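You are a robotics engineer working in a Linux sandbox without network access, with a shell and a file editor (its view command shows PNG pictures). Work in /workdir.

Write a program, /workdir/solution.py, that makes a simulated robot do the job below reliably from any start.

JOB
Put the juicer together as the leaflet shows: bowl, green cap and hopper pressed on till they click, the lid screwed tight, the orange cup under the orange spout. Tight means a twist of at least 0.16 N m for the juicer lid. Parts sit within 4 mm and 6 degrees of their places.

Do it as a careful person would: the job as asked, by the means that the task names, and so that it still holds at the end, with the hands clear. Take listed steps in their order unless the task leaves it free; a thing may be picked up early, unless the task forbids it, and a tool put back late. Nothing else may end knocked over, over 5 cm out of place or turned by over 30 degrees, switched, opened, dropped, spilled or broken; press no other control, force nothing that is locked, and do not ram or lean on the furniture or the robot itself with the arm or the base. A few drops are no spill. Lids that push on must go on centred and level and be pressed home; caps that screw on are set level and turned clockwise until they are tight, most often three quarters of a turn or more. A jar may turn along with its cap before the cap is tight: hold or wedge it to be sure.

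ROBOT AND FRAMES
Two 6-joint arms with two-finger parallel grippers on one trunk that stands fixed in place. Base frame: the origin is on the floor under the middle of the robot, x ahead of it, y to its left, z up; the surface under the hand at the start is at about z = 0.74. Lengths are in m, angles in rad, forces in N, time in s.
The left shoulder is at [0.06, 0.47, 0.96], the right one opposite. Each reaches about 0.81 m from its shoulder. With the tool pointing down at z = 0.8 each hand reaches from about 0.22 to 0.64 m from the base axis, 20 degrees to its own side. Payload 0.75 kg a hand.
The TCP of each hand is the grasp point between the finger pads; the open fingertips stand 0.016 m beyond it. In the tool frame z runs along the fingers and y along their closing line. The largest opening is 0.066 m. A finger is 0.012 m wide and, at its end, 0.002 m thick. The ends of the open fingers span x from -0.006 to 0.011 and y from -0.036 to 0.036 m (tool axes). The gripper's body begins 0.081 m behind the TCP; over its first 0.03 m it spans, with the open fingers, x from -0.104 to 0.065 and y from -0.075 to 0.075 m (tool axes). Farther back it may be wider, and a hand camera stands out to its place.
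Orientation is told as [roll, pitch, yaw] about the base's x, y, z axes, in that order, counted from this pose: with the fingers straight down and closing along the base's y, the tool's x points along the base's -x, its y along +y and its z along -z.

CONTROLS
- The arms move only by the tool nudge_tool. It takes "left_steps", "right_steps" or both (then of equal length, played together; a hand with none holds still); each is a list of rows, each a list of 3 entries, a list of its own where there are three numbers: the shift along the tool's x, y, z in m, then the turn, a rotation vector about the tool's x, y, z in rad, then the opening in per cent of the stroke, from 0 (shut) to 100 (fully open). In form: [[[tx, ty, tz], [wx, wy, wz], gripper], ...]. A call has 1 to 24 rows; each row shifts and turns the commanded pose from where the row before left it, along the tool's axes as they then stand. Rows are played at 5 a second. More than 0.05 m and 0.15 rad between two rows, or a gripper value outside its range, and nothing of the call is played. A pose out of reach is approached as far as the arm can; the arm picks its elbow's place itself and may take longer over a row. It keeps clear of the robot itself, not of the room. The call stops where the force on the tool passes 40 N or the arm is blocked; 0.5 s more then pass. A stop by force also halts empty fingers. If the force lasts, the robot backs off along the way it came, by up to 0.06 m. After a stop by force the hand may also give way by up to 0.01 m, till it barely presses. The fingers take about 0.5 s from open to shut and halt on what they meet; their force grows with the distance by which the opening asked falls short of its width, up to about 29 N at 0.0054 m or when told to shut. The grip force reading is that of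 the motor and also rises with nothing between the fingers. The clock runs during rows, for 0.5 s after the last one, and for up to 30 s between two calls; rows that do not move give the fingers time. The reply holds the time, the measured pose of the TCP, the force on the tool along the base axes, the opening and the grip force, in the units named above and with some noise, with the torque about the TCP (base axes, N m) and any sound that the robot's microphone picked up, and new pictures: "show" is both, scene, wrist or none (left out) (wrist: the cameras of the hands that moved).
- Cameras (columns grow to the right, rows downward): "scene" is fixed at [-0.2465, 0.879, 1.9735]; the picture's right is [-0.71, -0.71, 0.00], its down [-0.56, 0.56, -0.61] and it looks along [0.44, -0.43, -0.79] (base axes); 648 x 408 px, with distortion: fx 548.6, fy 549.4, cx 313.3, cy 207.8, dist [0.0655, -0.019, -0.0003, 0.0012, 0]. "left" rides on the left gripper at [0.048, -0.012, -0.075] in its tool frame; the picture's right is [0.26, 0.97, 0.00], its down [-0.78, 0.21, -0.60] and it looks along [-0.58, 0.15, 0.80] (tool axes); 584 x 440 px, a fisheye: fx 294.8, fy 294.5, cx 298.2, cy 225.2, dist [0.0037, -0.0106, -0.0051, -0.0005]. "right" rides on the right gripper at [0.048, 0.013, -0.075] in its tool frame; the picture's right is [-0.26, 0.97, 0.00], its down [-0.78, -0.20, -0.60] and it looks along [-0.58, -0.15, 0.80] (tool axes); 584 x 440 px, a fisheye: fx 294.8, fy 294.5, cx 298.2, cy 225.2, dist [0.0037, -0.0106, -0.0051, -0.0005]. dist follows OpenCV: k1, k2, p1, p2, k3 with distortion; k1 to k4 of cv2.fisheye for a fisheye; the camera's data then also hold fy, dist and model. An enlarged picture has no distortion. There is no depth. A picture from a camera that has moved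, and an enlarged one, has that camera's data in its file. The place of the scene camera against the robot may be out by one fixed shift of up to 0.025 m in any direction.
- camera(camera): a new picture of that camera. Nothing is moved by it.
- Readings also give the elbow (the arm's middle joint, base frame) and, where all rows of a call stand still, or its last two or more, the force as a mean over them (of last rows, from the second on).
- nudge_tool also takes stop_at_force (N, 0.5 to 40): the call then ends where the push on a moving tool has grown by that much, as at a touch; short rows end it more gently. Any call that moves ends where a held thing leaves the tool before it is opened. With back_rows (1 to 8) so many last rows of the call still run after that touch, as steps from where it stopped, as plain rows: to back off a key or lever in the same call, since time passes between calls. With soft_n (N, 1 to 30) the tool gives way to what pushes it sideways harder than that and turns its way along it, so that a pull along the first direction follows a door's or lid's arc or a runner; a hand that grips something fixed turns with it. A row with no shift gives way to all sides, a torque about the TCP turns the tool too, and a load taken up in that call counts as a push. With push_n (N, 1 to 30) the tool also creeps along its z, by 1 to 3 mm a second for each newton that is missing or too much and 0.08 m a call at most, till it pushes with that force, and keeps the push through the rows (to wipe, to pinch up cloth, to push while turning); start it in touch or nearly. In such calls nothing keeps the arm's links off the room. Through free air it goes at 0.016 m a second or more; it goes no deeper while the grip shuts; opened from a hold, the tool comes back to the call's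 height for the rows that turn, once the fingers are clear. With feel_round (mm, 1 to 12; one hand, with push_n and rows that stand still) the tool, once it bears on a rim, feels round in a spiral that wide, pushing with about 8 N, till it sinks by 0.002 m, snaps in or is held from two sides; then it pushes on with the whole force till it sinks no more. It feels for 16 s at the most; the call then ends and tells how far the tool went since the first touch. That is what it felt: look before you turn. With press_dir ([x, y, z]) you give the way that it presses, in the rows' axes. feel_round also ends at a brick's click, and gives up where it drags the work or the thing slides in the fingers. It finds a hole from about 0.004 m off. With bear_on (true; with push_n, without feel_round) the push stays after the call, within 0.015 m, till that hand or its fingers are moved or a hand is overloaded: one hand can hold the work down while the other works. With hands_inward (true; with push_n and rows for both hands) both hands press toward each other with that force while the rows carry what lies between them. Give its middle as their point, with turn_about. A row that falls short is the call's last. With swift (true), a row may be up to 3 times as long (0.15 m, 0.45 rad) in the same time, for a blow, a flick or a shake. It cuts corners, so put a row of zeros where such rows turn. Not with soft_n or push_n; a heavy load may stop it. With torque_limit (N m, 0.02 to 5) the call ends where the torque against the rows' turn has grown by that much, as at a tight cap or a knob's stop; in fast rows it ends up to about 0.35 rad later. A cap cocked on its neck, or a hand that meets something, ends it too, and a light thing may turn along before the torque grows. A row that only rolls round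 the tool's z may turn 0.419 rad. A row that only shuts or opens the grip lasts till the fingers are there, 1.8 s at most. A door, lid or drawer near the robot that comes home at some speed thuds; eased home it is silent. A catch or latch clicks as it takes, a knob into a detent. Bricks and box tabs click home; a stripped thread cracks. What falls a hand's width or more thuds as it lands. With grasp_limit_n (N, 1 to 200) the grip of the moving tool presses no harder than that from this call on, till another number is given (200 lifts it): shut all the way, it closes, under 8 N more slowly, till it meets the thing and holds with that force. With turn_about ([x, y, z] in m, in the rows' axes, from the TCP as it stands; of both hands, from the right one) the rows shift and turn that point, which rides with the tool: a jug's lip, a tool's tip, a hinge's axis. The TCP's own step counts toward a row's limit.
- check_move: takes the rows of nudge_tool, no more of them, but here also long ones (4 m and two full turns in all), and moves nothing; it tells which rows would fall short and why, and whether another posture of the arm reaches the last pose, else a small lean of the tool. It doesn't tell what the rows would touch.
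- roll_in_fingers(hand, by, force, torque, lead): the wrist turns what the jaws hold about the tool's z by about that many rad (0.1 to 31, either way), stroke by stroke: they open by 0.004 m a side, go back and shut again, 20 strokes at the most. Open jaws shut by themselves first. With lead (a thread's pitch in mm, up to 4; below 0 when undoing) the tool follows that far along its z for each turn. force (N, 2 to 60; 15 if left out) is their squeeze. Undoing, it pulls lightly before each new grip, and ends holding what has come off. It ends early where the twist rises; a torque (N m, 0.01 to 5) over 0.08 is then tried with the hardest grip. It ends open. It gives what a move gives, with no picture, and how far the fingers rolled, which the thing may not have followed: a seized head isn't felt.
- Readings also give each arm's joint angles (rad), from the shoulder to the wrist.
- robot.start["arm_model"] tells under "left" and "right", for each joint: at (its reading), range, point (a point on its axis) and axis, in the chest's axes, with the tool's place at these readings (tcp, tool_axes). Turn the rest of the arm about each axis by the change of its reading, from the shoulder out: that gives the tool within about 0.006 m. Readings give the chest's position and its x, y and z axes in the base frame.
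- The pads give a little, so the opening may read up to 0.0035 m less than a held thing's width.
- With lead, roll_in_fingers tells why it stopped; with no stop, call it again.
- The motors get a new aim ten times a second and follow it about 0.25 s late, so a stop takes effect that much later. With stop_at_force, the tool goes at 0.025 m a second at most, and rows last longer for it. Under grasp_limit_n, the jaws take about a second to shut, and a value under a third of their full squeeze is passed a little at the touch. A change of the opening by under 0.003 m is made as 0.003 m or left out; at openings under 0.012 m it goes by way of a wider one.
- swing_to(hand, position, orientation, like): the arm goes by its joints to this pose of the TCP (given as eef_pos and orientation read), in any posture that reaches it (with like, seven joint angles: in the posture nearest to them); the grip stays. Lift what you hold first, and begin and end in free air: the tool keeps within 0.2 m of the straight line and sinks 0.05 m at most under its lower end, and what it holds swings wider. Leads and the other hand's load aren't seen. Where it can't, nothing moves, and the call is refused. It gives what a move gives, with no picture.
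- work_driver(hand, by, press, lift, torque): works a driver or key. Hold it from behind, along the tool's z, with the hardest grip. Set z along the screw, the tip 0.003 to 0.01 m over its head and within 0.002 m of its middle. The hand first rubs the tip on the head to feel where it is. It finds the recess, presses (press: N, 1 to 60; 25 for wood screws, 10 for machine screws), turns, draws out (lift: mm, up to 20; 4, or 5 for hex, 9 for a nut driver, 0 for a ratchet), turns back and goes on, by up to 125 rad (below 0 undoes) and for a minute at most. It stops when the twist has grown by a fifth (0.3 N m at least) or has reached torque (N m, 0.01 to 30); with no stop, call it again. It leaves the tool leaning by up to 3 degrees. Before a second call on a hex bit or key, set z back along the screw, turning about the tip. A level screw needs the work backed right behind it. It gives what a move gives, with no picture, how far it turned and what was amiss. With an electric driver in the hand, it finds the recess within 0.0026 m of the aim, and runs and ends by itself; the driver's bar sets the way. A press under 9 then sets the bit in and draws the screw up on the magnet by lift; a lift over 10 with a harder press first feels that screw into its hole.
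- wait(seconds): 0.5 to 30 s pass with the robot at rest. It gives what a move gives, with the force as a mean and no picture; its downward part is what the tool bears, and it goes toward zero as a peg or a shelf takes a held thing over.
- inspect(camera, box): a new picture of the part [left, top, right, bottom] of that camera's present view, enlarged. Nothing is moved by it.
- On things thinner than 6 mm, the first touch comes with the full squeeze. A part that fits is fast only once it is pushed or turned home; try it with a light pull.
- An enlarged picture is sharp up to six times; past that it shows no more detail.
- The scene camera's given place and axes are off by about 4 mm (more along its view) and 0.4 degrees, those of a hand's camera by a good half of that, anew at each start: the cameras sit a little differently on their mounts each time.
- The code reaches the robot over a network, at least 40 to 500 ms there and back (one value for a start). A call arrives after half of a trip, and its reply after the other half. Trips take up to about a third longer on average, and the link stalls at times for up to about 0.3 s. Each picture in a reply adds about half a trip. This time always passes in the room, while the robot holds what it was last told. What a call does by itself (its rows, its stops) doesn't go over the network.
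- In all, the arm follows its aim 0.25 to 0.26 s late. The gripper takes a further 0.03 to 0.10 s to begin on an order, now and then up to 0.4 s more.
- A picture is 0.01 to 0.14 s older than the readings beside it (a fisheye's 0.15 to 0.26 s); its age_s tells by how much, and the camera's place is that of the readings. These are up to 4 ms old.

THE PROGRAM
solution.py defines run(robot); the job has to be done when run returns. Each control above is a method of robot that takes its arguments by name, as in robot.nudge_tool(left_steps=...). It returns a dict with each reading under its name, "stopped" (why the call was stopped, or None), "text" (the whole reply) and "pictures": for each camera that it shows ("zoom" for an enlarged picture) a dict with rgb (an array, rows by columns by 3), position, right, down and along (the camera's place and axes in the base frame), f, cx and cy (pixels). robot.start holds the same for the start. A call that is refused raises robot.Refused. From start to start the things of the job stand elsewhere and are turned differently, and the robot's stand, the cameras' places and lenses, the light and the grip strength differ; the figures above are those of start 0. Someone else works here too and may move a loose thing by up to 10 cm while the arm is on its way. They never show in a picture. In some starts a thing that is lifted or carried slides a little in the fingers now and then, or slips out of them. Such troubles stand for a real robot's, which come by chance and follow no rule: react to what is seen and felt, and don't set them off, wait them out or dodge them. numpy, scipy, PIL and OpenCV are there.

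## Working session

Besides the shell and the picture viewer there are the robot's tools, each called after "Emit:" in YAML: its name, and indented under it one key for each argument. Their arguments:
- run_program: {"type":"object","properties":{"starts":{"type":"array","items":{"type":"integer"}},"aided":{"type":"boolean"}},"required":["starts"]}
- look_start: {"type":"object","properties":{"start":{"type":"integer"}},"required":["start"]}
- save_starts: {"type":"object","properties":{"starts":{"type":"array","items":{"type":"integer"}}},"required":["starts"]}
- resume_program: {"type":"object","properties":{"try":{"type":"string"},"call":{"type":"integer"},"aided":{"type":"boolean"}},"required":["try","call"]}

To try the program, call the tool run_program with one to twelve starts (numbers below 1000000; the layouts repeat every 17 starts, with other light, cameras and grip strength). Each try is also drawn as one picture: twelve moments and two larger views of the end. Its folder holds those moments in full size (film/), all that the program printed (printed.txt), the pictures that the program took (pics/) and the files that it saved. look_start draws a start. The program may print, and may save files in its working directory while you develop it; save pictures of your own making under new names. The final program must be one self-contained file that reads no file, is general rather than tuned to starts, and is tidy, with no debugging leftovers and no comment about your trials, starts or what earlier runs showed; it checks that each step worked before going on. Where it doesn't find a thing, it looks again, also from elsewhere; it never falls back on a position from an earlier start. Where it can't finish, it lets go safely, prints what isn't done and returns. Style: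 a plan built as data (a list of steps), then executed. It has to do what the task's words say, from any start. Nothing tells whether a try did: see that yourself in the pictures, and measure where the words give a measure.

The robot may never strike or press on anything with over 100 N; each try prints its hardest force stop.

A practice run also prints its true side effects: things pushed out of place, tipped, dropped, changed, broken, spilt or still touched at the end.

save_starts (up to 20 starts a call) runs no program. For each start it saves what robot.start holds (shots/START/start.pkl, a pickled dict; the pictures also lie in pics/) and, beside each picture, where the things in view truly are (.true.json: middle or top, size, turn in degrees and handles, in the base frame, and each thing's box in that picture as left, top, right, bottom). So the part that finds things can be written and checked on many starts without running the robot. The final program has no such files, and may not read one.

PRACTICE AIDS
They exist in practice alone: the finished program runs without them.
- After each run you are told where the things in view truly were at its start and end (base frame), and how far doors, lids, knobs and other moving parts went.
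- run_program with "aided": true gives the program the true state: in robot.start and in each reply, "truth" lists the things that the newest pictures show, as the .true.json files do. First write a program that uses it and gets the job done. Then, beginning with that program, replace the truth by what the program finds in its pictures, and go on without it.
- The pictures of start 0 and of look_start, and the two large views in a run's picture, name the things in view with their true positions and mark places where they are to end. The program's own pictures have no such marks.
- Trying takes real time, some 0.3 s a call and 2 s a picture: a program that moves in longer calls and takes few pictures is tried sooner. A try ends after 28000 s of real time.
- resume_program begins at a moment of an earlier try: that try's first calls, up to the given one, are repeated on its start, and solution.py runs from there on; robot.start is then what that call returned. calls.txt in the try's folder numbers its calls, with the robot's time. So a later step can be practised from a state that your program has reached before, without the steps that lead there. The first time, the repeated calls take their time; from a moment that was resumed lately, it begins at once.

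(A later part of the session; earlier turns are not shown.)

```bash
cd /workdir/dev; wc -l *.py | tail -40; cat /workdir/runs/020_start3/log.txt | head -50; cat geo.py parts.py
```

```text
    17 _a.py
   291 arm.py
    23 armerr.py
   179 bench.py
    64 bundle.py
    24 colours.py
    40 colours2.py
   107 dbg.py
    56 dl.py
    81 find.py
    20 fing.py
    35 fing2.py
    13 fmask.py
    19 fric.py
   232 geo.py
   294 job.py
    59 kin.py
    48 parts.py
   145 plan.py
    21 rzmap.py
   110 shapefit.py
    41 shapes0.py
    29 shapes1.py
    15 side.py
    11 t_f.py
    14 t_find.py
    24 t_find2.py
    14 t_leaf.py
   171 vis.py
  2197 total
== juice cup call 0 t=0
   [4] scan base 0.68 n=1815 d=[  2.7 -13.4  16.5] [ 0.1  0.1 -4.2]
   [5] scan base 0.74 n=1857 d=[-2.7 13.5 16.5] [-0.  -0.2 -4.2]
   [6] scan juice cup 0.93 n=299 d=[-1.5 -3.5 -3.5] [ 0. -0. -0.]
   [7] scan pulp cup 0.90 n=311 d=[-4.1  1.8 -3.8] [ 0.1  0.  -0. ]
   [8] scan bowl 0.75 n=1138 d=[ 1.2  5.9 -0.5] [ 0. -0.  4.]
   [9] scan cap 0.81 n=92 d=[-2.8  6.4 -1.4] [ 0.  0. -0.]
   [10] scan wiper 0.83 n=1014 d=[ 1.8  4.1 -0.4] [-0.1 -0.1  0. ]
   [11] scan strainer 0.75 n=593 d=[-0.1  7.3  1.7] [-0.1 -0.1  0. ]
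   [12] scan auger 0.77 n=277 d=[-4.4  3.1  5.5] [-0.1 -0.1 -0. ]
   [13] scan lid 0.78 n=1308 d=[ 0.6  1.  -0.8] [-0. -0.  0.]
   [14] scan hopper 0.79 n=508 d=[-4.   4.4 -0.8] [ 0.  0. -0.]
   [15] scan pusher 0.76 n=225 d=[-7.7 19.2  0.1] [ 0. -0. -0.]
from collections import namedtuple
from functools import cached_property

import cv2
import numpy as np
from scipy.spatial import ConvexHull, cKDTree
from scipy.spatial.transform import Rotation

MM = 0.001
TABLE_Z = 0.74
UP = np.array([0.0, 0.0, 1.0])


# ------------------------------------------------------------------ geometry

def frame(p=(0, 0, 0), w=(0, 0, 0)):
    """A pose from a position and a rotation vector."""
    T = np.eye(4)
    T[:3, :3] = Rotation.from_rotvec(w).as_matrix()
    T[:3, 3] = p
    return T


def turn(yaw):
    return frame(w=(0, 0, yaw))


def inv(T):
    out = np.eye(4)
    out[:3, :3] = T[:3, :3].T
    out[:3, 3] = -T[:3, :3].T @ T[:3, 3]
    return out


def apply(T, points):
    return np.asarray(points) @ T[:3, :3].T + T[:3, 3]


def rotvec(T):
    return Rotation.from_matrix(T[:3, :3]).as_rotvec()


def unit(v):
    return v / np.maximum(np.linalg.norm(v, axis=-1, keepdims=True), 1e-12)


def yaw_of(T):
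    return np.arctan2(T[1, 0], T[0, 0])


# -------------------------------------------------------------------- solids

class Lathe:
    """A solid of revolution; its profile (r, z in mm) runs outward, up and back in."""

    def __init__(self, paint, profile, at=(0, 0), soft=()):
        self.paint = paint
        self.profile = np.array(profile, float) * MM
        self.at = np.array([at[0], at[1], 0]) * MM
        step = np.diff(self.profile, axis=0)
        self.length = np.linalg.norm(step, axis=1)
        self.along = unit(step)
        self.normal = self.along[:, ::-1] * (1, -1)
        self.radius = np.linalg.norm(self.at) + np.linalg.norm(self.profile, axis=1).max()
        self.rims = [k for k, (r, _) in enumerate(self.profile) if r > 0 and k not in soft]

    def edges(self, eye, spacing):
        """Points on the rims and on the outline seen from the eye, with their tangents."""
        points, tangents = [], []
        for r, z in self.profile[self.rims]:
            a = np.linspace(0, 2 * np.pi, max(12, int(2 * np.pi * r / spacing)), endpoint=False)
            points.append(np.c_[r * np.cos(a), r * np.sin(a), np.full(len(a), z)])
            tangents.append(np.c_[-np.sin(a), np.cos(a), np.zeros(len(a))])
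        e = eye - self.at
        for (r, z), (nr, nz), (dr, dz), length in zip(self.profile, self.normal, self.along, self.length):
            cos = (nr * r + nz * (z - e[2])) / (nr * np.hypot(e[0], e[1]) + 1e-12)
            if abs(cos) < 1 and length > spacing:
                s = np.arange(spacing / 2, length, spacing)
                for a in np.arctan2(e[1], e[0]) + np.array([-1, 1]) * np.arccos(cos):
                    t = np.array([dr * np.cos(a), dr * np.sin(a), dz])
                    points.append([r * np.cos(a), r * np.sin(a), z] + s[:, None] * t)
                    tangents.append(np.tile(t, (len(s), 1)))
        if not points:
            return np.zeros((0, 3)), np.zeros((0, 3))
        return np.vstack(points) + self.at, np.vstack(tangents)

    def surface(self, spacing):
        points = []
        for start, along, length in zip(self.profile, self.along, self.length):
            n = max(1, round(length / spacing))
            for r, z in start + along * ((np.arange(n) + 0.5) * length / n)[:, None]:
                a = np.linspace(0, 2 * np.pi, max(3, int(2 * np.pi * r / spacing)), endpoint=False) + 97 * z / MM
                points.append(np.c_[r * np.cos(a), r * np.sin(a), np.full(len(a), z)])
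        return np.vstack(points) + self.at

    def distance(self, points):
        """From each point to the surface; negative inside."""
        p = points - self.at
        d = np.c_[np.hypot(p[:, 0], p[:, 1]), p[:, 2]][:, None] - self.profile[:-1]
        s = np.clip((d * self.along).sum(2), 0, self.length)
        level = np.diff(self.profile[:, 1] > p[:, 2:], axis=1)
        walls = (level & ((d * self.normal).sum(2) * self.normal[:, 0] < 0)).sum(1)
        return np.linalg.norm(d - s[..., None] * self.along, axis=2).min(1) * (-1) ** walls

    def hit(self, eye, rays):
        """How far along each ray (in its own lengths) the solid is first met."""
        e = eye - self.at
        nr, nz = self.normal.T
        u = (self.normal * self.profile[:-1]).sum(1) - nz * e[2]
        v = -nz * rays[:, 2:]
        a = nr ** 2 * (rays[:, :2] ** 2).sum(1, keepdims=True) - v * v
        b = nr ** 2 * (rays[:, :2] @ e[:2])[:, None] - u * v
        c = nr ** 2 * (e[:2] @ e[:2]) - u * u
        root = np.sqrt(np.maximum(b * b - a * c, 0))
        first = np.full(len(rays), np.inf)
        for sign in (-1, 1):
            t = (-b + sign * root) / np.where(a == 0, 1e-18, a)
            r = np.hypot(e[0] + t * rays[:, :1], e[1] + t * rays[:, 1:2]) - self.profile[:-1, 0]
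            z = e[2] + t * rays[:, 2:] - self.profile[:-1, 1]
            s = r * self.along[:, 0] + z * self.along[:, 1]
            on = (t > 0) & (s >= 0) & (s <= self.length) & (np.abs(r * nr + z * nz) < 1e-6)
            first = np.minimum(first, np.where(on, t, np.inf).min(1))
        return first


class Hull:
    """The convex solid round some corner points (mm)."""

    def __init__(self, paint, corners):
        self.paint = paint
        self.corners = np.array(corners, float) * MM
        self.radius = np.linalg.norm(self.corners, axis=1).max()
        hull = ConvexHull(self.corners)
        self.normals, self.offsets = hull.equations[:, :3], -hull.equations[:, 3]
        self.lines = sorted((*sorted(set(hull.simplices[i]) & set(hull.simplices[j])), i, j)
                            for i, others in enumerate(hull.neighbors) for j in others
                            if i < j and self.normals[i] @ self.normals[j] < 0.9999)

    def edges(self, eye, spacing):
        facing = self.normals @ eye > self.offsets
        points, tangents = [], []
        for a, b, i, j in self.lines:
            if facing[i] != facing[j] or (facing[i] and self.normals[i] @ self.normals[j] < 0.5):
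                a, b = self.corners[[a, b]]
                n = max(1, round(np.linalg.norm(b - a) / spacing))
                points.append(a + (b - a) * ((np.arange(n) + 0.5) / n)[:, None])
                tangents.append(np.tile(unit(b - a), (n, 1)))
        return np.vstack(points), np.vstack(tangents)

    def surface(self, spacing):
        low, high = self.corners.min(0), self.corners.max(0)
        counts = np.maximum(2, np.round((high - low) / spacing)).astype(int)
        axes = [a + (b - a) * (np.arange(n) + 0.5) / n for a, b, n in zip(low, high, counts)]
        grid = np.stack(np.meshgrid(*axes), -1).reshape(-1, 3)
        gap = self.offsets - grid @ self.normals.T
        face, depth = gap.argmin(1), gap.min(1)
        return (grid + self.normals[face] * depth[:, None])[(depth >= 0) & (depth < spacing)]

    def distance(self, points):
        return (points @ self.normals.T - self.offsets).max(1)

    def hit(self, eye, rays):
        rate = rays @ self.normals.T
        t = (self.offsets - self.normals @ eye) / np.where(rate == 0, 1e-18, rate)
        enter = np.where(rate < 0, t, -np.inf).max(1)
        leave = np.where(rate >= 0, t, np.inf).min(1)
        return np.where((enter < leave) & (leave > 0), enter, np.inf)


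def box(paint, x, y, z, yaw=0.0):
    return Hull(paint, apply(turn(yaw), [(a, b, c) for a in x for b in y for c in z]))


def ring(paint, inner, outer, low, high, at=(0, 0)):
    return Lathe(paint, [(inner, low), (outer, low), (outer, high), (inner, high), (inner, low)], at, soft=(4,))


def plate(paint, half_x, half_y, radii, height):
    """A slab with rounded corners; radii are those at its +x and -x ends."""
    corners = []
    for k, (sx, sy) in enumerate([(1, 1), (-1, 1), (-1, -1), (1, -1)]):
        r = radii[sx < 0]
        corners += [(sx * (half_x - r) + r * np.cos(a), sy * (half_y - r) + r * np.sin(a), z)
                    for a in np.linspace(k, k + 1, 5) * np.pi / 2 for z in (0, height)]
    return Hull(paint, corners)


def placed(things, T):
    """The things (solids, pose), carried from the frame T into its parent."""
    return [(solids, T @ pose) for solids, pose in things]


def clearness(eye, points, things, margin=0.0006):
    """How well each point is seen from the eye past the things (solids, pose): 1 freely, little through glass, or 0."""
    out = np.ones(len(points))
    limit = 1 - margin / np.linalg.norm(points - eye, axis=1)
    for solids, pose in things:
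        back = inv(pose)
        e = apply(back, eye)
        rays = apply(back, points) - e
        passes = np.linalg.norm(np.cross(unit(rays), e), axis=1)
        for solid in solids:
            near = np.flatnonzero((passes < solid.radius) & (out > 0))
            out[near[solid.hit(e, rays[near]) < limit[near]]] *= 0.25 * (solid.paint == "glass")
    return out


def gap(points, things, far=0.04):
    """The least distance from the points to the things (solids, pose), told up to far."""
    least = far
    for solids, pose in things:
        own = apply(inv(pose), points)
        away = np.linalg.norm(own, axis=1)
        for solid in solids:
            near = away < solid.radius + least
            if near.any():
                least = min(least, solid.distance(own[near]).min())
    return least


def skin(solids, spacing):
    return np.vstack([solid.surface(spacing) for solid in solids])


def finger(side):
    """One finger in the tool frame, with the jaws shut."""
    def section(z, x0, x1, y0, y1):
        return [(x, side * y, z) for x in (x0, x1) for y in (y0, y1)]
    tip, neck = section(15.2, -1, 8.4, 0, 2.5), section(-20, -13.2, 15.6, 3, 17)
    return [Hull("black", tip + neck),
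            Hull("black", neck + section(-34, -19, 19, 4, 23) + section(-46, -25, 28, 4, 25)
                 + section(-57, -29, 29, 4, 25) + section(-80, -20, 22, 4, 25))]
from geo import *


# --------------------------------------------------------------------- parts
# Each part stands on z = 0 with its axis through the origin.

def cup(paint):
    return [Lathe(paint, [(0, 0), (26.5, 0), (30, 78), (27.4, 78), (24, 3), (0, 3)], soft=(4,))]


def cup_ring(x):
    return Lathe("steel", [(33.2, 11.5), (33.2, 18), (30.3, 18), (28.8, 15.5), (28.8, 11.5)], (x, 0), soft=(0, 4))


def prong(side):
    return Hull("black", [(side * x, y, z) for y in (64.8, 72.6)
                          for x, z in ((5.2, 93), (11.9, 93), (5.2, 119), (11.9, 124.6), (8.9, 124.6))])


SHAPES = {
    "base": [plate("black", 157.6, 75.8, (59, 36.5), 11.5),
             Lathe("red", [(74.1, 11.5), (75.8, 86), (74, 95.2), (0, 95.2)], soft=(1,)),
             Lathe("black", [(64, 95.2), (64, 105), (61, 105), (59, 102.7), (59, 95.2)]),
             Lathe("steel", [(6.8, 95.2), (6.8, 122.8), (4.9, 125.3), (0, 125.3)], soft=(0,)),
             cup_ring(118.1), cup_ring(-118.1), prong(1), prong(-1)],
    "juice cup": cup("orange"),
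    "pulp cup": cup("black"),
    "bowl": [Lathe("glass", [(9.3, 0), (57, 0), (58, 60), (55, 60), (55, 5.3), (8, 5.3)]),
             box("orange", (56.5, 113.4), (-10.2, 10.2), (13.2, 26.5)),
             Lathe("black", [(5.6, 26.5), (5.6, 35.5), (0, 35.5)], (92, 0)),
             box("black", (-107.5, -56.3), (-15.5, 15.5), (14, 32.2)),
             box("black", (-3.7, 3.7), (57.4, 81.2), (13.7, 43.2))],
    "cap": [Lathe("green", [(0, 0), (11, 0), (11, 20), (9, 22), (0, 22)])],
    "wiper": [ring("white", 44.3, 53.6, 0, 6.8), ring("white", 44.3, 50.1, 56, 70)],
    "strainer": [Lathe("black", [(0, 0), (24.8, 0), (24.8, 3), (0, 3)]),
                 Lathe("mesh", [(24.8, 3), (38.3, 72)], soft=(0, 1)),
                 Lathe("black", [(38.3, 72), (48.7, 72), (48.7, 85), (40.7, 85), (38.3, 72)], soft=(4,))],
    "auger": [Lathe("brown", [(0, 0), (15.5, 0), (26.6, 57.6), (9.7, 70), (9.7, 91.8), (7.8, 94), (0, 94)])],
    "lid": [ring("black", 59, 62.5, 0, 10),
            Lathe("glass", [(56, 10), (56, 43), (23, 56), (23, 105), (20, 105), (20, 56)], soft=(0,))],
    "hopper": [Lathe("red", [(24.5, 0), (27.3, 0), (27.3, 13), (47, 36), (44, 36), (26, 15), (19.5, 15),
                             (19.5, 12), (24.5, 12), (24.5, 0)], soft=(8, 9))],
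    "pusher": [Lathe("grey", [(0, 0), (14, 0), (18, 3.5), (18, 45), (24, 45), (24, 49), (11, 49),
                              (13, 88), (10, 92), (0, 92)])],
    "leaflet": [Hull("white", [(x, y + d, z) for x in (-210, 210) for y, z in ((-97, 4), (54, 264)) for d in (0, 2)])],
}
ROUND = set(SHAPES) - {"base", "bowl", "leaflet"}
SKINS = {name: skin(solids, 0.011) for name, solids in SHAPES.items()}
```

```bash
cd /workdir/dev; cat vis.py find.py kin.py
```

```text
from parts import *


# -------------------------------------------------------------------- vision

def adjoint(T):
    """Carries small motions (shift, turn) from the frame T into its parent."""
    R, p = T[:3, :3], T[:3, 3]
    return np.block([[R, np.cross(p, R.T).T], [np.zeros((3, 3)), R]])


def doubt(T, shift, tilt):
    """The covariance of a pose that is unsure by so much along and about its own axes."""
    A = adjoint(T) * np.r_[np.ones(3) * shift, np.ones(3) * tilt]
    return A @ A.T + 1e-12 * np.eye(6)


def carried(cov, T):
    """A covariance of small motions, carried from the frame T into its parent."""
    return adjoint(T) @ cov @ adjoint(T).T


def moved(T, twist):
    """The pose T after a small motion that is given in its parent frame."""
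    own = adjoint(inv(T)) @ twist
    return T @ frame(own[:3], own[3:])


def difference(T, origin):
    """The small motion, in the parent frame, that takes origin to T."""
    own = inv(origin) @ T
    return adjoint(origin) @ np.r_[own[:3, 3], rotvec(own)]


def camera_pose(picture):
    u, _, v = np.linalg.svd(np.array([picture["right"], picture["down"], picture["along"]]).T)
    T = frame(picture["position"])
    T[:3, :3] = u @ v
    return T


class View:
    """An undistorted picture, as brightness and two colour contrasts on a log scale."""

    def __init__(self, picture):
        self.pose = camera_pose(picture)
        self.f = picture["f"]
        self.centre = np.array([picture["cx"], picture["cy"]])
        self.rgb = picture["rgb"]
        rgb = cv2.GaussianBlur(self.rgb.astype(np.float32), (0, 0), 0.8)
        r, g, b = np.log(rgb + 0.2 * np.percentile(rgb, 75) + 3).transpose(2, 0, 1)
        self.colour = np.dstack([(r + g + b) / 3, 2 * (r - b), 2.5 * (g - (r + b) / 2)]).astype(np.float32)
        self.size = np.array(self.colour.shape[1::-1])

    def project(self, points):
        return points[..., :2] / np.maximum(points[..., 2:], 1e-3) * self.f + self.centre

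    def shows(self, pixels):
        return ((pixels > 2) & (pixels < self.size - 3)).all(-1)

    @cached_property
    def edge_maps(self):
        """Edge strength in eight directions, at half size, for each width of blur."""
        small = cv2.GaussianBlur(self.colour, (0, 0), 0.9)[::2, ::2]
        gx, gy = (cv2.Sobel(small, -1, *d) / 8 for d in ((1, 0), (0, 1)))
        strength = [np.linalg.norm(gx * np.cos(a) + gy * np.sin(a), axis=2) for a in np.arange(8) * np.pi / 8]
        maps = {blur: [] for blur in BLURS}
        for k in range(8):
            g = np.maximum(strength[k] - 1.5 * strength[k - 4], 0).astype(np.float32) ** 2
            g /= g + 0.025 ** 2
            for blur in BLURS:
                peak = cv2.GaussianBlur(g, (0, 0), blur / 2) - cv2.GaussianBlur(g, (0, 0), 4 + blur)
                maps[blur].append(np.pad(peak, 1))
        return {blur: np.array(m) for blur, m in maps.items()}

    def edges_across(self, pixels, normals, reach):
        """Offsets and strengths of the picture's edges along each normal."""
        d = np.arange(-reach - 1, reach + 1.01, 0.5)
        line = pixels[:, None] + normals[:, None] * d[:, None]
        colour = sum(cv2.remap(self.colour, (line + normals[:, None, ::-1] * (s, -s)).astype(np.float32), None,
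                               cv2.INTER_LINEAR, borderMode=cv2.BORDER_REPLICATE) for s in (-1.3, 0, 1.3)) / 3
        g = np.linalg.norm(colour[:, 2:] - colour[:, :-2], axis=2)
        a, b, c = g[:, :-2], g[:, 1:-1], g[:, 2:]
        peak = (b > a) & (b >= c)
        offsets = d[2:-2] + 0.25 * peak * (a - c) / np.minimum(a - 2 * b + c, -1e-9)
        return offsets, peak * b ** 3 / (b ** 3 + 0.035 ** 3)


BLURS = (7, 3.5, 1.8)
Fit = namedtuple("Fit", "pose cov score count")


def outline(view, things, T, blockers):
    """The visible edge points of things at the camera-frame pose T: pixels, normals, rates of change, clearness."""
    points, tangents = [], []
    things = placed(things, T)
    for solids, pose in things:
        spacing = max(4 * pose[2, 3] / view.f, 0.0006)
        for solid in solids:
            p, t = solid.edges(inv(pose)[:3, 3], spacing)
            points.append(apply(pose, p))
            tangents.append(t @ pose[:3, :3].T)
    points, tangents = np.vstack(points), np.vstack(tangents)
    keep = view.shows(view.project(points)) & (points[:, 2] > 0.02)
    clear = clearness(np.zeros(3), points[keep], things + list(blockers))
    points, tangents, clear = points[keep][clear > 0], tangents[keep][clear > 0], clear[clear > 0]
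    pixels = view.project(points)
    normals = unit(view.project(points + 1e-4 * tangents) - pixels)[:, ::-1] * (1, -1)
    by_point = np.zeros((len(points), 2, 3))
    by_point[:, 0, 0] = by_point[:, 1, 1] = 1
    by_point[:, :, 2] = -points[:, :2] / points[:, 2:]
    by_point *= view.f / points[:, 2, None, None]
    return pixels, normals, np.concatenate([by_point, np.cross(points[:, None], by_point)], 2), clear


def search(view, things, T, cov, blockers, keep=3):
    """A few likely poses within the doubt cov, found by a swarm that narrows step by step."""
    pixels, normals, rates, clear = outline(view, things, T, blockers)
    if len(pixels) < 20:
        return []
    rng = np.random.default_rng(0)
    some = np.argsort(rng.random(len(pixels)) / clear)[:220]
    pixels, normals, rates = pixels[some], normals[some], rates[some]
    root = np.linalg.cholesky(cov)
    _, spread, axes = np.linalg.svd(np.einsum("ni,nij->nj", normals, rates) @ root, full_matrices=False)
    spread, basis = spread / np.sqrt(len(pixels)) + 1e-9, root @ axes.T
    shifts = (rates @ basis).astype(np.float32).reshape(-1, 6) / 2
    bins = np.round(np.arctan2(normals[:, 1], normals[:, 0]) / (np.pi / 8)).astype(int) % 8
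    swarm = rng.normal(size=(int(np.clip(3 * spread[0] * spread[1], 600, 12000)), 6)) * [1.4, 1.4, 1, 1, 1, 1]
    for blur in np.repeat([b for b in BLURS if b < 2 * spread[0] or b == BLURS[-1]], 3):
        maps = view.edge_maps[blur]
        at = ((swarm.astype(np.float32) @ shifts.T).reshape(len(swarm), -1, 2) + (pixels / 2 + 1.5)).astype(int)
        score = maps[bins, at[..., 1].clip(0, maps.shape[1] - 1), at[..., 0].clip(0, maps.shape[2] - 1)].mean(1)
        order = np.argsort(-score * np.exp(-0.008 * (swarm ** 2).sum(1)))[:400]
        best = swarm[order]
        apart = np.linalg.norm((best[:, None] - best) * spread, axis=2)
        best = best[np.tril(apart < 1.5 * blur, -1).sum(1) < 6][:60]
        jitter = np.minimum(0.6 * blur / spread, 0.6) * rng.normal(size=(20, len(best), 6))
        swarm = np.vstack([best, (best + jitter).reshape(-1, 6)])
    picked = []
    for z in best:
        if len(picked) < keep and all(np.linalg.norm((z - other) * spread) > 2.5 for other in picked):
            picked.append(z)
    return [moved(T, basis @ z) for z in picked]


def refine(view, things, T, prior, cov, blockers):
    """Draws the outline on to the nearest edges of the picture."""
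    firm = np.linalg.inv(cov)
    for widths in ((3, 2.5, 2, 1.5), (1.5, 1.2, 1, 1, 0.9, 0.9)):
        pixels, normals, rates, clear = outline(view, things, T, blockers)
        if len(pixels) < 20:
            return Fit(prior, cov, 0.0, 0)
        J = np.einsum("ni,nij->nj", normals, rates)
        offsets, strengths = view.edges_across(pixels, normals, int(3 * widths[0]))
        away, twist = difference(T, prior), np.zeros(6)
        for width in widths:
            pull = strengths * np.exp(-0.5 * ((offsets - (J @ twist)[:, None]) / width) ** 2)
            total = pull.sum(1) + 1e-9
            weight = total / (total + 0.25) * min(0.5, 100 / len(J))
            information = J.T @ (J * weight[:, None]) + firm
            twist = np.linalg.solve(information, J.T @ (weight * (pull * offsets).sum(1) / total) - firm @ away)
        T = moved(T, twist)
    away = difference(T, prior)
    return Fit(T, np.linalg.inv(information), np.average(pull.max(1), weights=clear) - 0.002 * away @ firm @ away, len(J))


def fit(view, things, prior, cov, blockers=()):
    """The camera-frame pose at which the things' edges best match the picture."""
    fits = [refine(view, things, T, prior, cov, blockers) for T in search(view, things, prior, cov, blockers)]
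    return max(fits, key=lambda f: f.score, default=Fit(prior, cov, 0.0, 0))
from vis import *


# ------------------------------------------------------------ finding by colour

# Brightness and two colour contrasts of each paint against the table's wood, and how much they vary.
PAINTS = {
    "wood": ((0.1, 0, 0), (0.25, 0.07, 0.025)),
    "black": ((-0.85, -0.15, -0.03), (0.35, 0.2, 0.045)),
    "brown": ((-0.46, 0.32, 0), (0.3, 0.17, 0.05)),
    "glass": ((-0.04, -0.24, -0.01), (0.2, 0.09, 0.025)),
    "green": ((-0.28, 0.03, 0.48), (0.35, 0.22, 0.16)),
    "grey": ((-0.05, -0.43, -0.05), (0.28, 0.12, 0.025)),
    "mesh": ((-0.4, -0.3, -0.03), (0.27, 0.17, 0.035)),
    "orange": ((-0.4, 1.0, 0.12), (0.35, 0.32, 0.11)),
    "red": ((-0.45, 0.5, -0.35), (0.3, 0.3, 0.11)),
    "white": ((0.48, -0.38, -0.04), (0.25, 0.11, 0.025)),
}
WORK_AREA = np.array([(0.16, -0.52), (0.88, 1.0)])


def table_grid(low, high, step):
    x, y = np.meshgrid(np.arange(low[0], high[0], step), np.arange(low[1], high[1], step))
    return np.c_[x.ravel(), y.ravel(), np.full(x.size, TABLE_Z)]


def paint_maps(view, camera):
    """For each paint, how much each pixel looks like it; the maps have a blank border."""
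    rgb = cv2.GaussianBlur(view.rgb.astype(np.float32), (0, 0), 0.7)
    pixels = view.project(apply(inv(camera), table_grid((0.26, -0.35), (0.66, 0.85), 0.01)))
    table = rgb[tuple(pixels[view.shows(pixels)].astype(int).T[::-1])]
    table = table[table[:, 0] > 1.25 * table[:, 2]]
    wood = np.median(table if len(table) else rgb.reshape(-1, 3), axis=0) + 1
    r, g, b = np.log(rgb / wood + 0.15).transpose(2, 0, 1)
    colour = np.dstack([(r + g + b) / 3, r - b, g - (r + b) / 2])
    like = {paint: (1 + (((colour - mean) / spread) ** 2).sum(2) / 5) ** -4.0 for paint, (mean, spread) in PAINTS.items()}
    return {paint: np.pad(m / (m + like["wood"] + 0.03), 1).astype(np.float32) for paint, m in like.items()}


def colour_template(things, eye, count=26):
    """Points spread over the things as seen from the eye, by paint, and points just outside their outline."""
    points = np.vstack([apply(pose, skin(solids, 0.02)) for solids, pose in things])
    middle = (points.max(0) + points.min(0)) / 2
    across = np.linalg.svd((middle - eye)[None])[2][1:]
    reach = np.abs((points - middle) @ across.T).max(0) * 1.3 + 0.006
    rays = middle + np.stack(np.meshgrid(*np.linspace(-reach, reach, count).T), -1).reshape(-1, 2) @ across - eye
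    depths = np.array([solid.hit(apply(inv(pose), eye), rays @ pose[:3, :3]) for solids, pose in things for solid in solids])
    inside = np.isfinite(depths.min(0))
    paints = np.array([solid.paint for solids, _ in things for solid in solids])[depths.argmin(0)]
    points = eye + rays * np.where(inside, depths.min(0), 1)[:, None]
    rim = cv2.dilate(inside.reshape(count, count).astype(np.uint8), np.ones((5, 5), np.uint8)).ravel() > inside
    return {paint: points[inside & (paints == paint)] for paint in set(paints[inside]) & set(PAINTS)}, points[rim]


def colour_scores(view, camera, maps, things, shifts):
    """How well the colours suit the things after each of some short shifts along the table."""
    def pixels(points):
        return view.project(apply(inv(camera), points))

    def share(paint, points):
        at = (pixels(points[::1 + len(points) // 60]) + offsets[:, None] + 1.5).astype(int)
        return maps[paint][at[..., 1].clip(0, view.size[1] + 1), at[..., 0].clip(0, view.size[0] + 1)].mean(1)
    inside, rim = colour_template(things, camera[:3, 3])
    offsets = pixels(rim.mean(0) + shifts) - pixels(rim.mean(0))
    weights = {paint: np.sqrt(len(points)) for paint, points in inside.items()}
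    total = sum(weights[paint] * share(paint, points) * (1 - share(paint, rim)) for paint, points in inside.items())
    return total / sum(weights.values())


def likely_places(view, camera, maps, things, stances):
    """Poses on the table, in any of the stances, at which the things suit the colours: the best first, with scores."""
    step = np.clip(max(solid.radius for solid in things[0][0]) / 12, 0.004, 0.012)
    cell, found = 0.22 * (camera[2, 3] - TABLE_Z), []
    for corner in table_grid(*WORK_AREA, cell):
        places = table_grid(corner[:2], np.minimum(corner[:2] + cell, WORK_AREA[1]), step)
        places = places[view.shows(view.project(apply(inv(camera), places)))]
        for stance in stances if len(places) else []:
            middle = places.mean(0)
            scores = colour_scores(view, camera, maps, placed(things, frame(middle) @ stance), places - middle)
            found += [(scores[k], frame(places[k]) @ stance) for k in np.argsort(-scores)[:40:3]]
    return sorted(found, key=lambda item: -item[0])
from find import *


# ---------------------------------------------------------------- kinematics

DOWN = frame(w=(0, np.pi, 0))


def read_pose(reply, hand):
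    T = frame(reply[hand + "_eef_pos"])
    T[:3, :3] = Rotation.from_euler("xyz", reply[hand + "_orientation"]).as_matrix()
    return T @ DOWN


class Linkage:
    """Waist, shoulder, elbow and a three-axis wrist; angles are counted alike on both arms."""

    def __init__(self, start, hand):
        model = start["arm_model"][hand]
        point, at = np.array(model["point"]), model["at"]
        self.shoulder = start["chest position"] + point[1]
        self.upper = np.linalg.norm(point[3] - point[1])
        self.fore = np.linalg.norm(point[5] - point[3])
        self.hand = np.linalg.norm(model["tcp"] - point[5])
        self.crank = np.arccos((point[3, 2] - point[1, 2]) / self.upper) - at[1]
        self.limits = np.delete(model["range"], 2, 0)

    def pose(self, q):
        T = frame(self.shoulder, (0, 0, q[0])) @ frame(w=(0, q[1], 0))
        T = T @ frame(self.upper * np.array([np.sin(self.crank), 0, np.cos(self.crank)]), (0, q[2], 0))
        return T @ frame((0, 0, self.fore), (0, 0, q[3])) @ frame(w=(0, q[4], 0)) @ frame((0, 0, self.hand), (0, 0, q[5]))

    def angles(self, T):
        """The joint angles for a tool pose; the arm is stretched toward one that is out of reach."""
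        x, y, z = T[:3, 3] - self.hand * T[:3, 2] - self.shoulder
        span = np.clip(np.sqrt(x * x + y * y + z * z), 0.05, self.upper + self.fore - 1e-4)
        line = np.arctan2(np.hypot(x, y), z)
        up, fore = (np.arccos((a * a + span * span - b * b) / (2 * a * span))
                    for a, b in ((self.upper, self.fore), (self.fore, self.upper)))
        waist, shoulder = np.arctan2(y, x), line - up - self.crank
        R = (turn(waist) @ frame(w=(0, line + fore, 0)))[:3, :3].T @ T[:3, :3]
        return np.array([waist, shoulder, line + fore - shoulder, np.arctan2(R[1, 2], R[0, 2]),
                         np.arccos(np.clip(R[2, 2], -1, 1)), np.arctan2(R[2, 1], -R[2, 0])])

    def strain(self, q):
        """Near zero in an easy posture, infinite in one too close to the end of the arm's reach."""
        room = np.r_[np.minimum(q - self.limits[:, 0], self.limits[:, 1] - q).min() - 0.08,
                     q[2] - self.crank - 0.38, q[4] - 0.3]
        if room.min() <= 0:
            return np.inf
        return (np.maximum(1 - room / 0.35, 0) ** 2).sum() + 0.03 * q[5] ** 2 + 0.1 * q[3] ** 2

    def limb(self, q):
        """Points on the middle line of the arm, from the shoulder to the wrist and half way on to the TCP."""
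        T = self.pose(q)
        wrist = T[:3, 3] - self.hand * T[:3, 2]
        elbow = wrist - self.fore * (turn(q[0]) @ frame(w=(0, q[1] + q[2], 0)))[:3, 2]
        return np.vstack([np.linspace(self.shoulder, elbow, 6, endpoint=False), np.linspace(elbow, wrist, 7),
                          wrist + 0.05 * T[:3, 2], wrist + 0.1 * T[:3, 2]])
```

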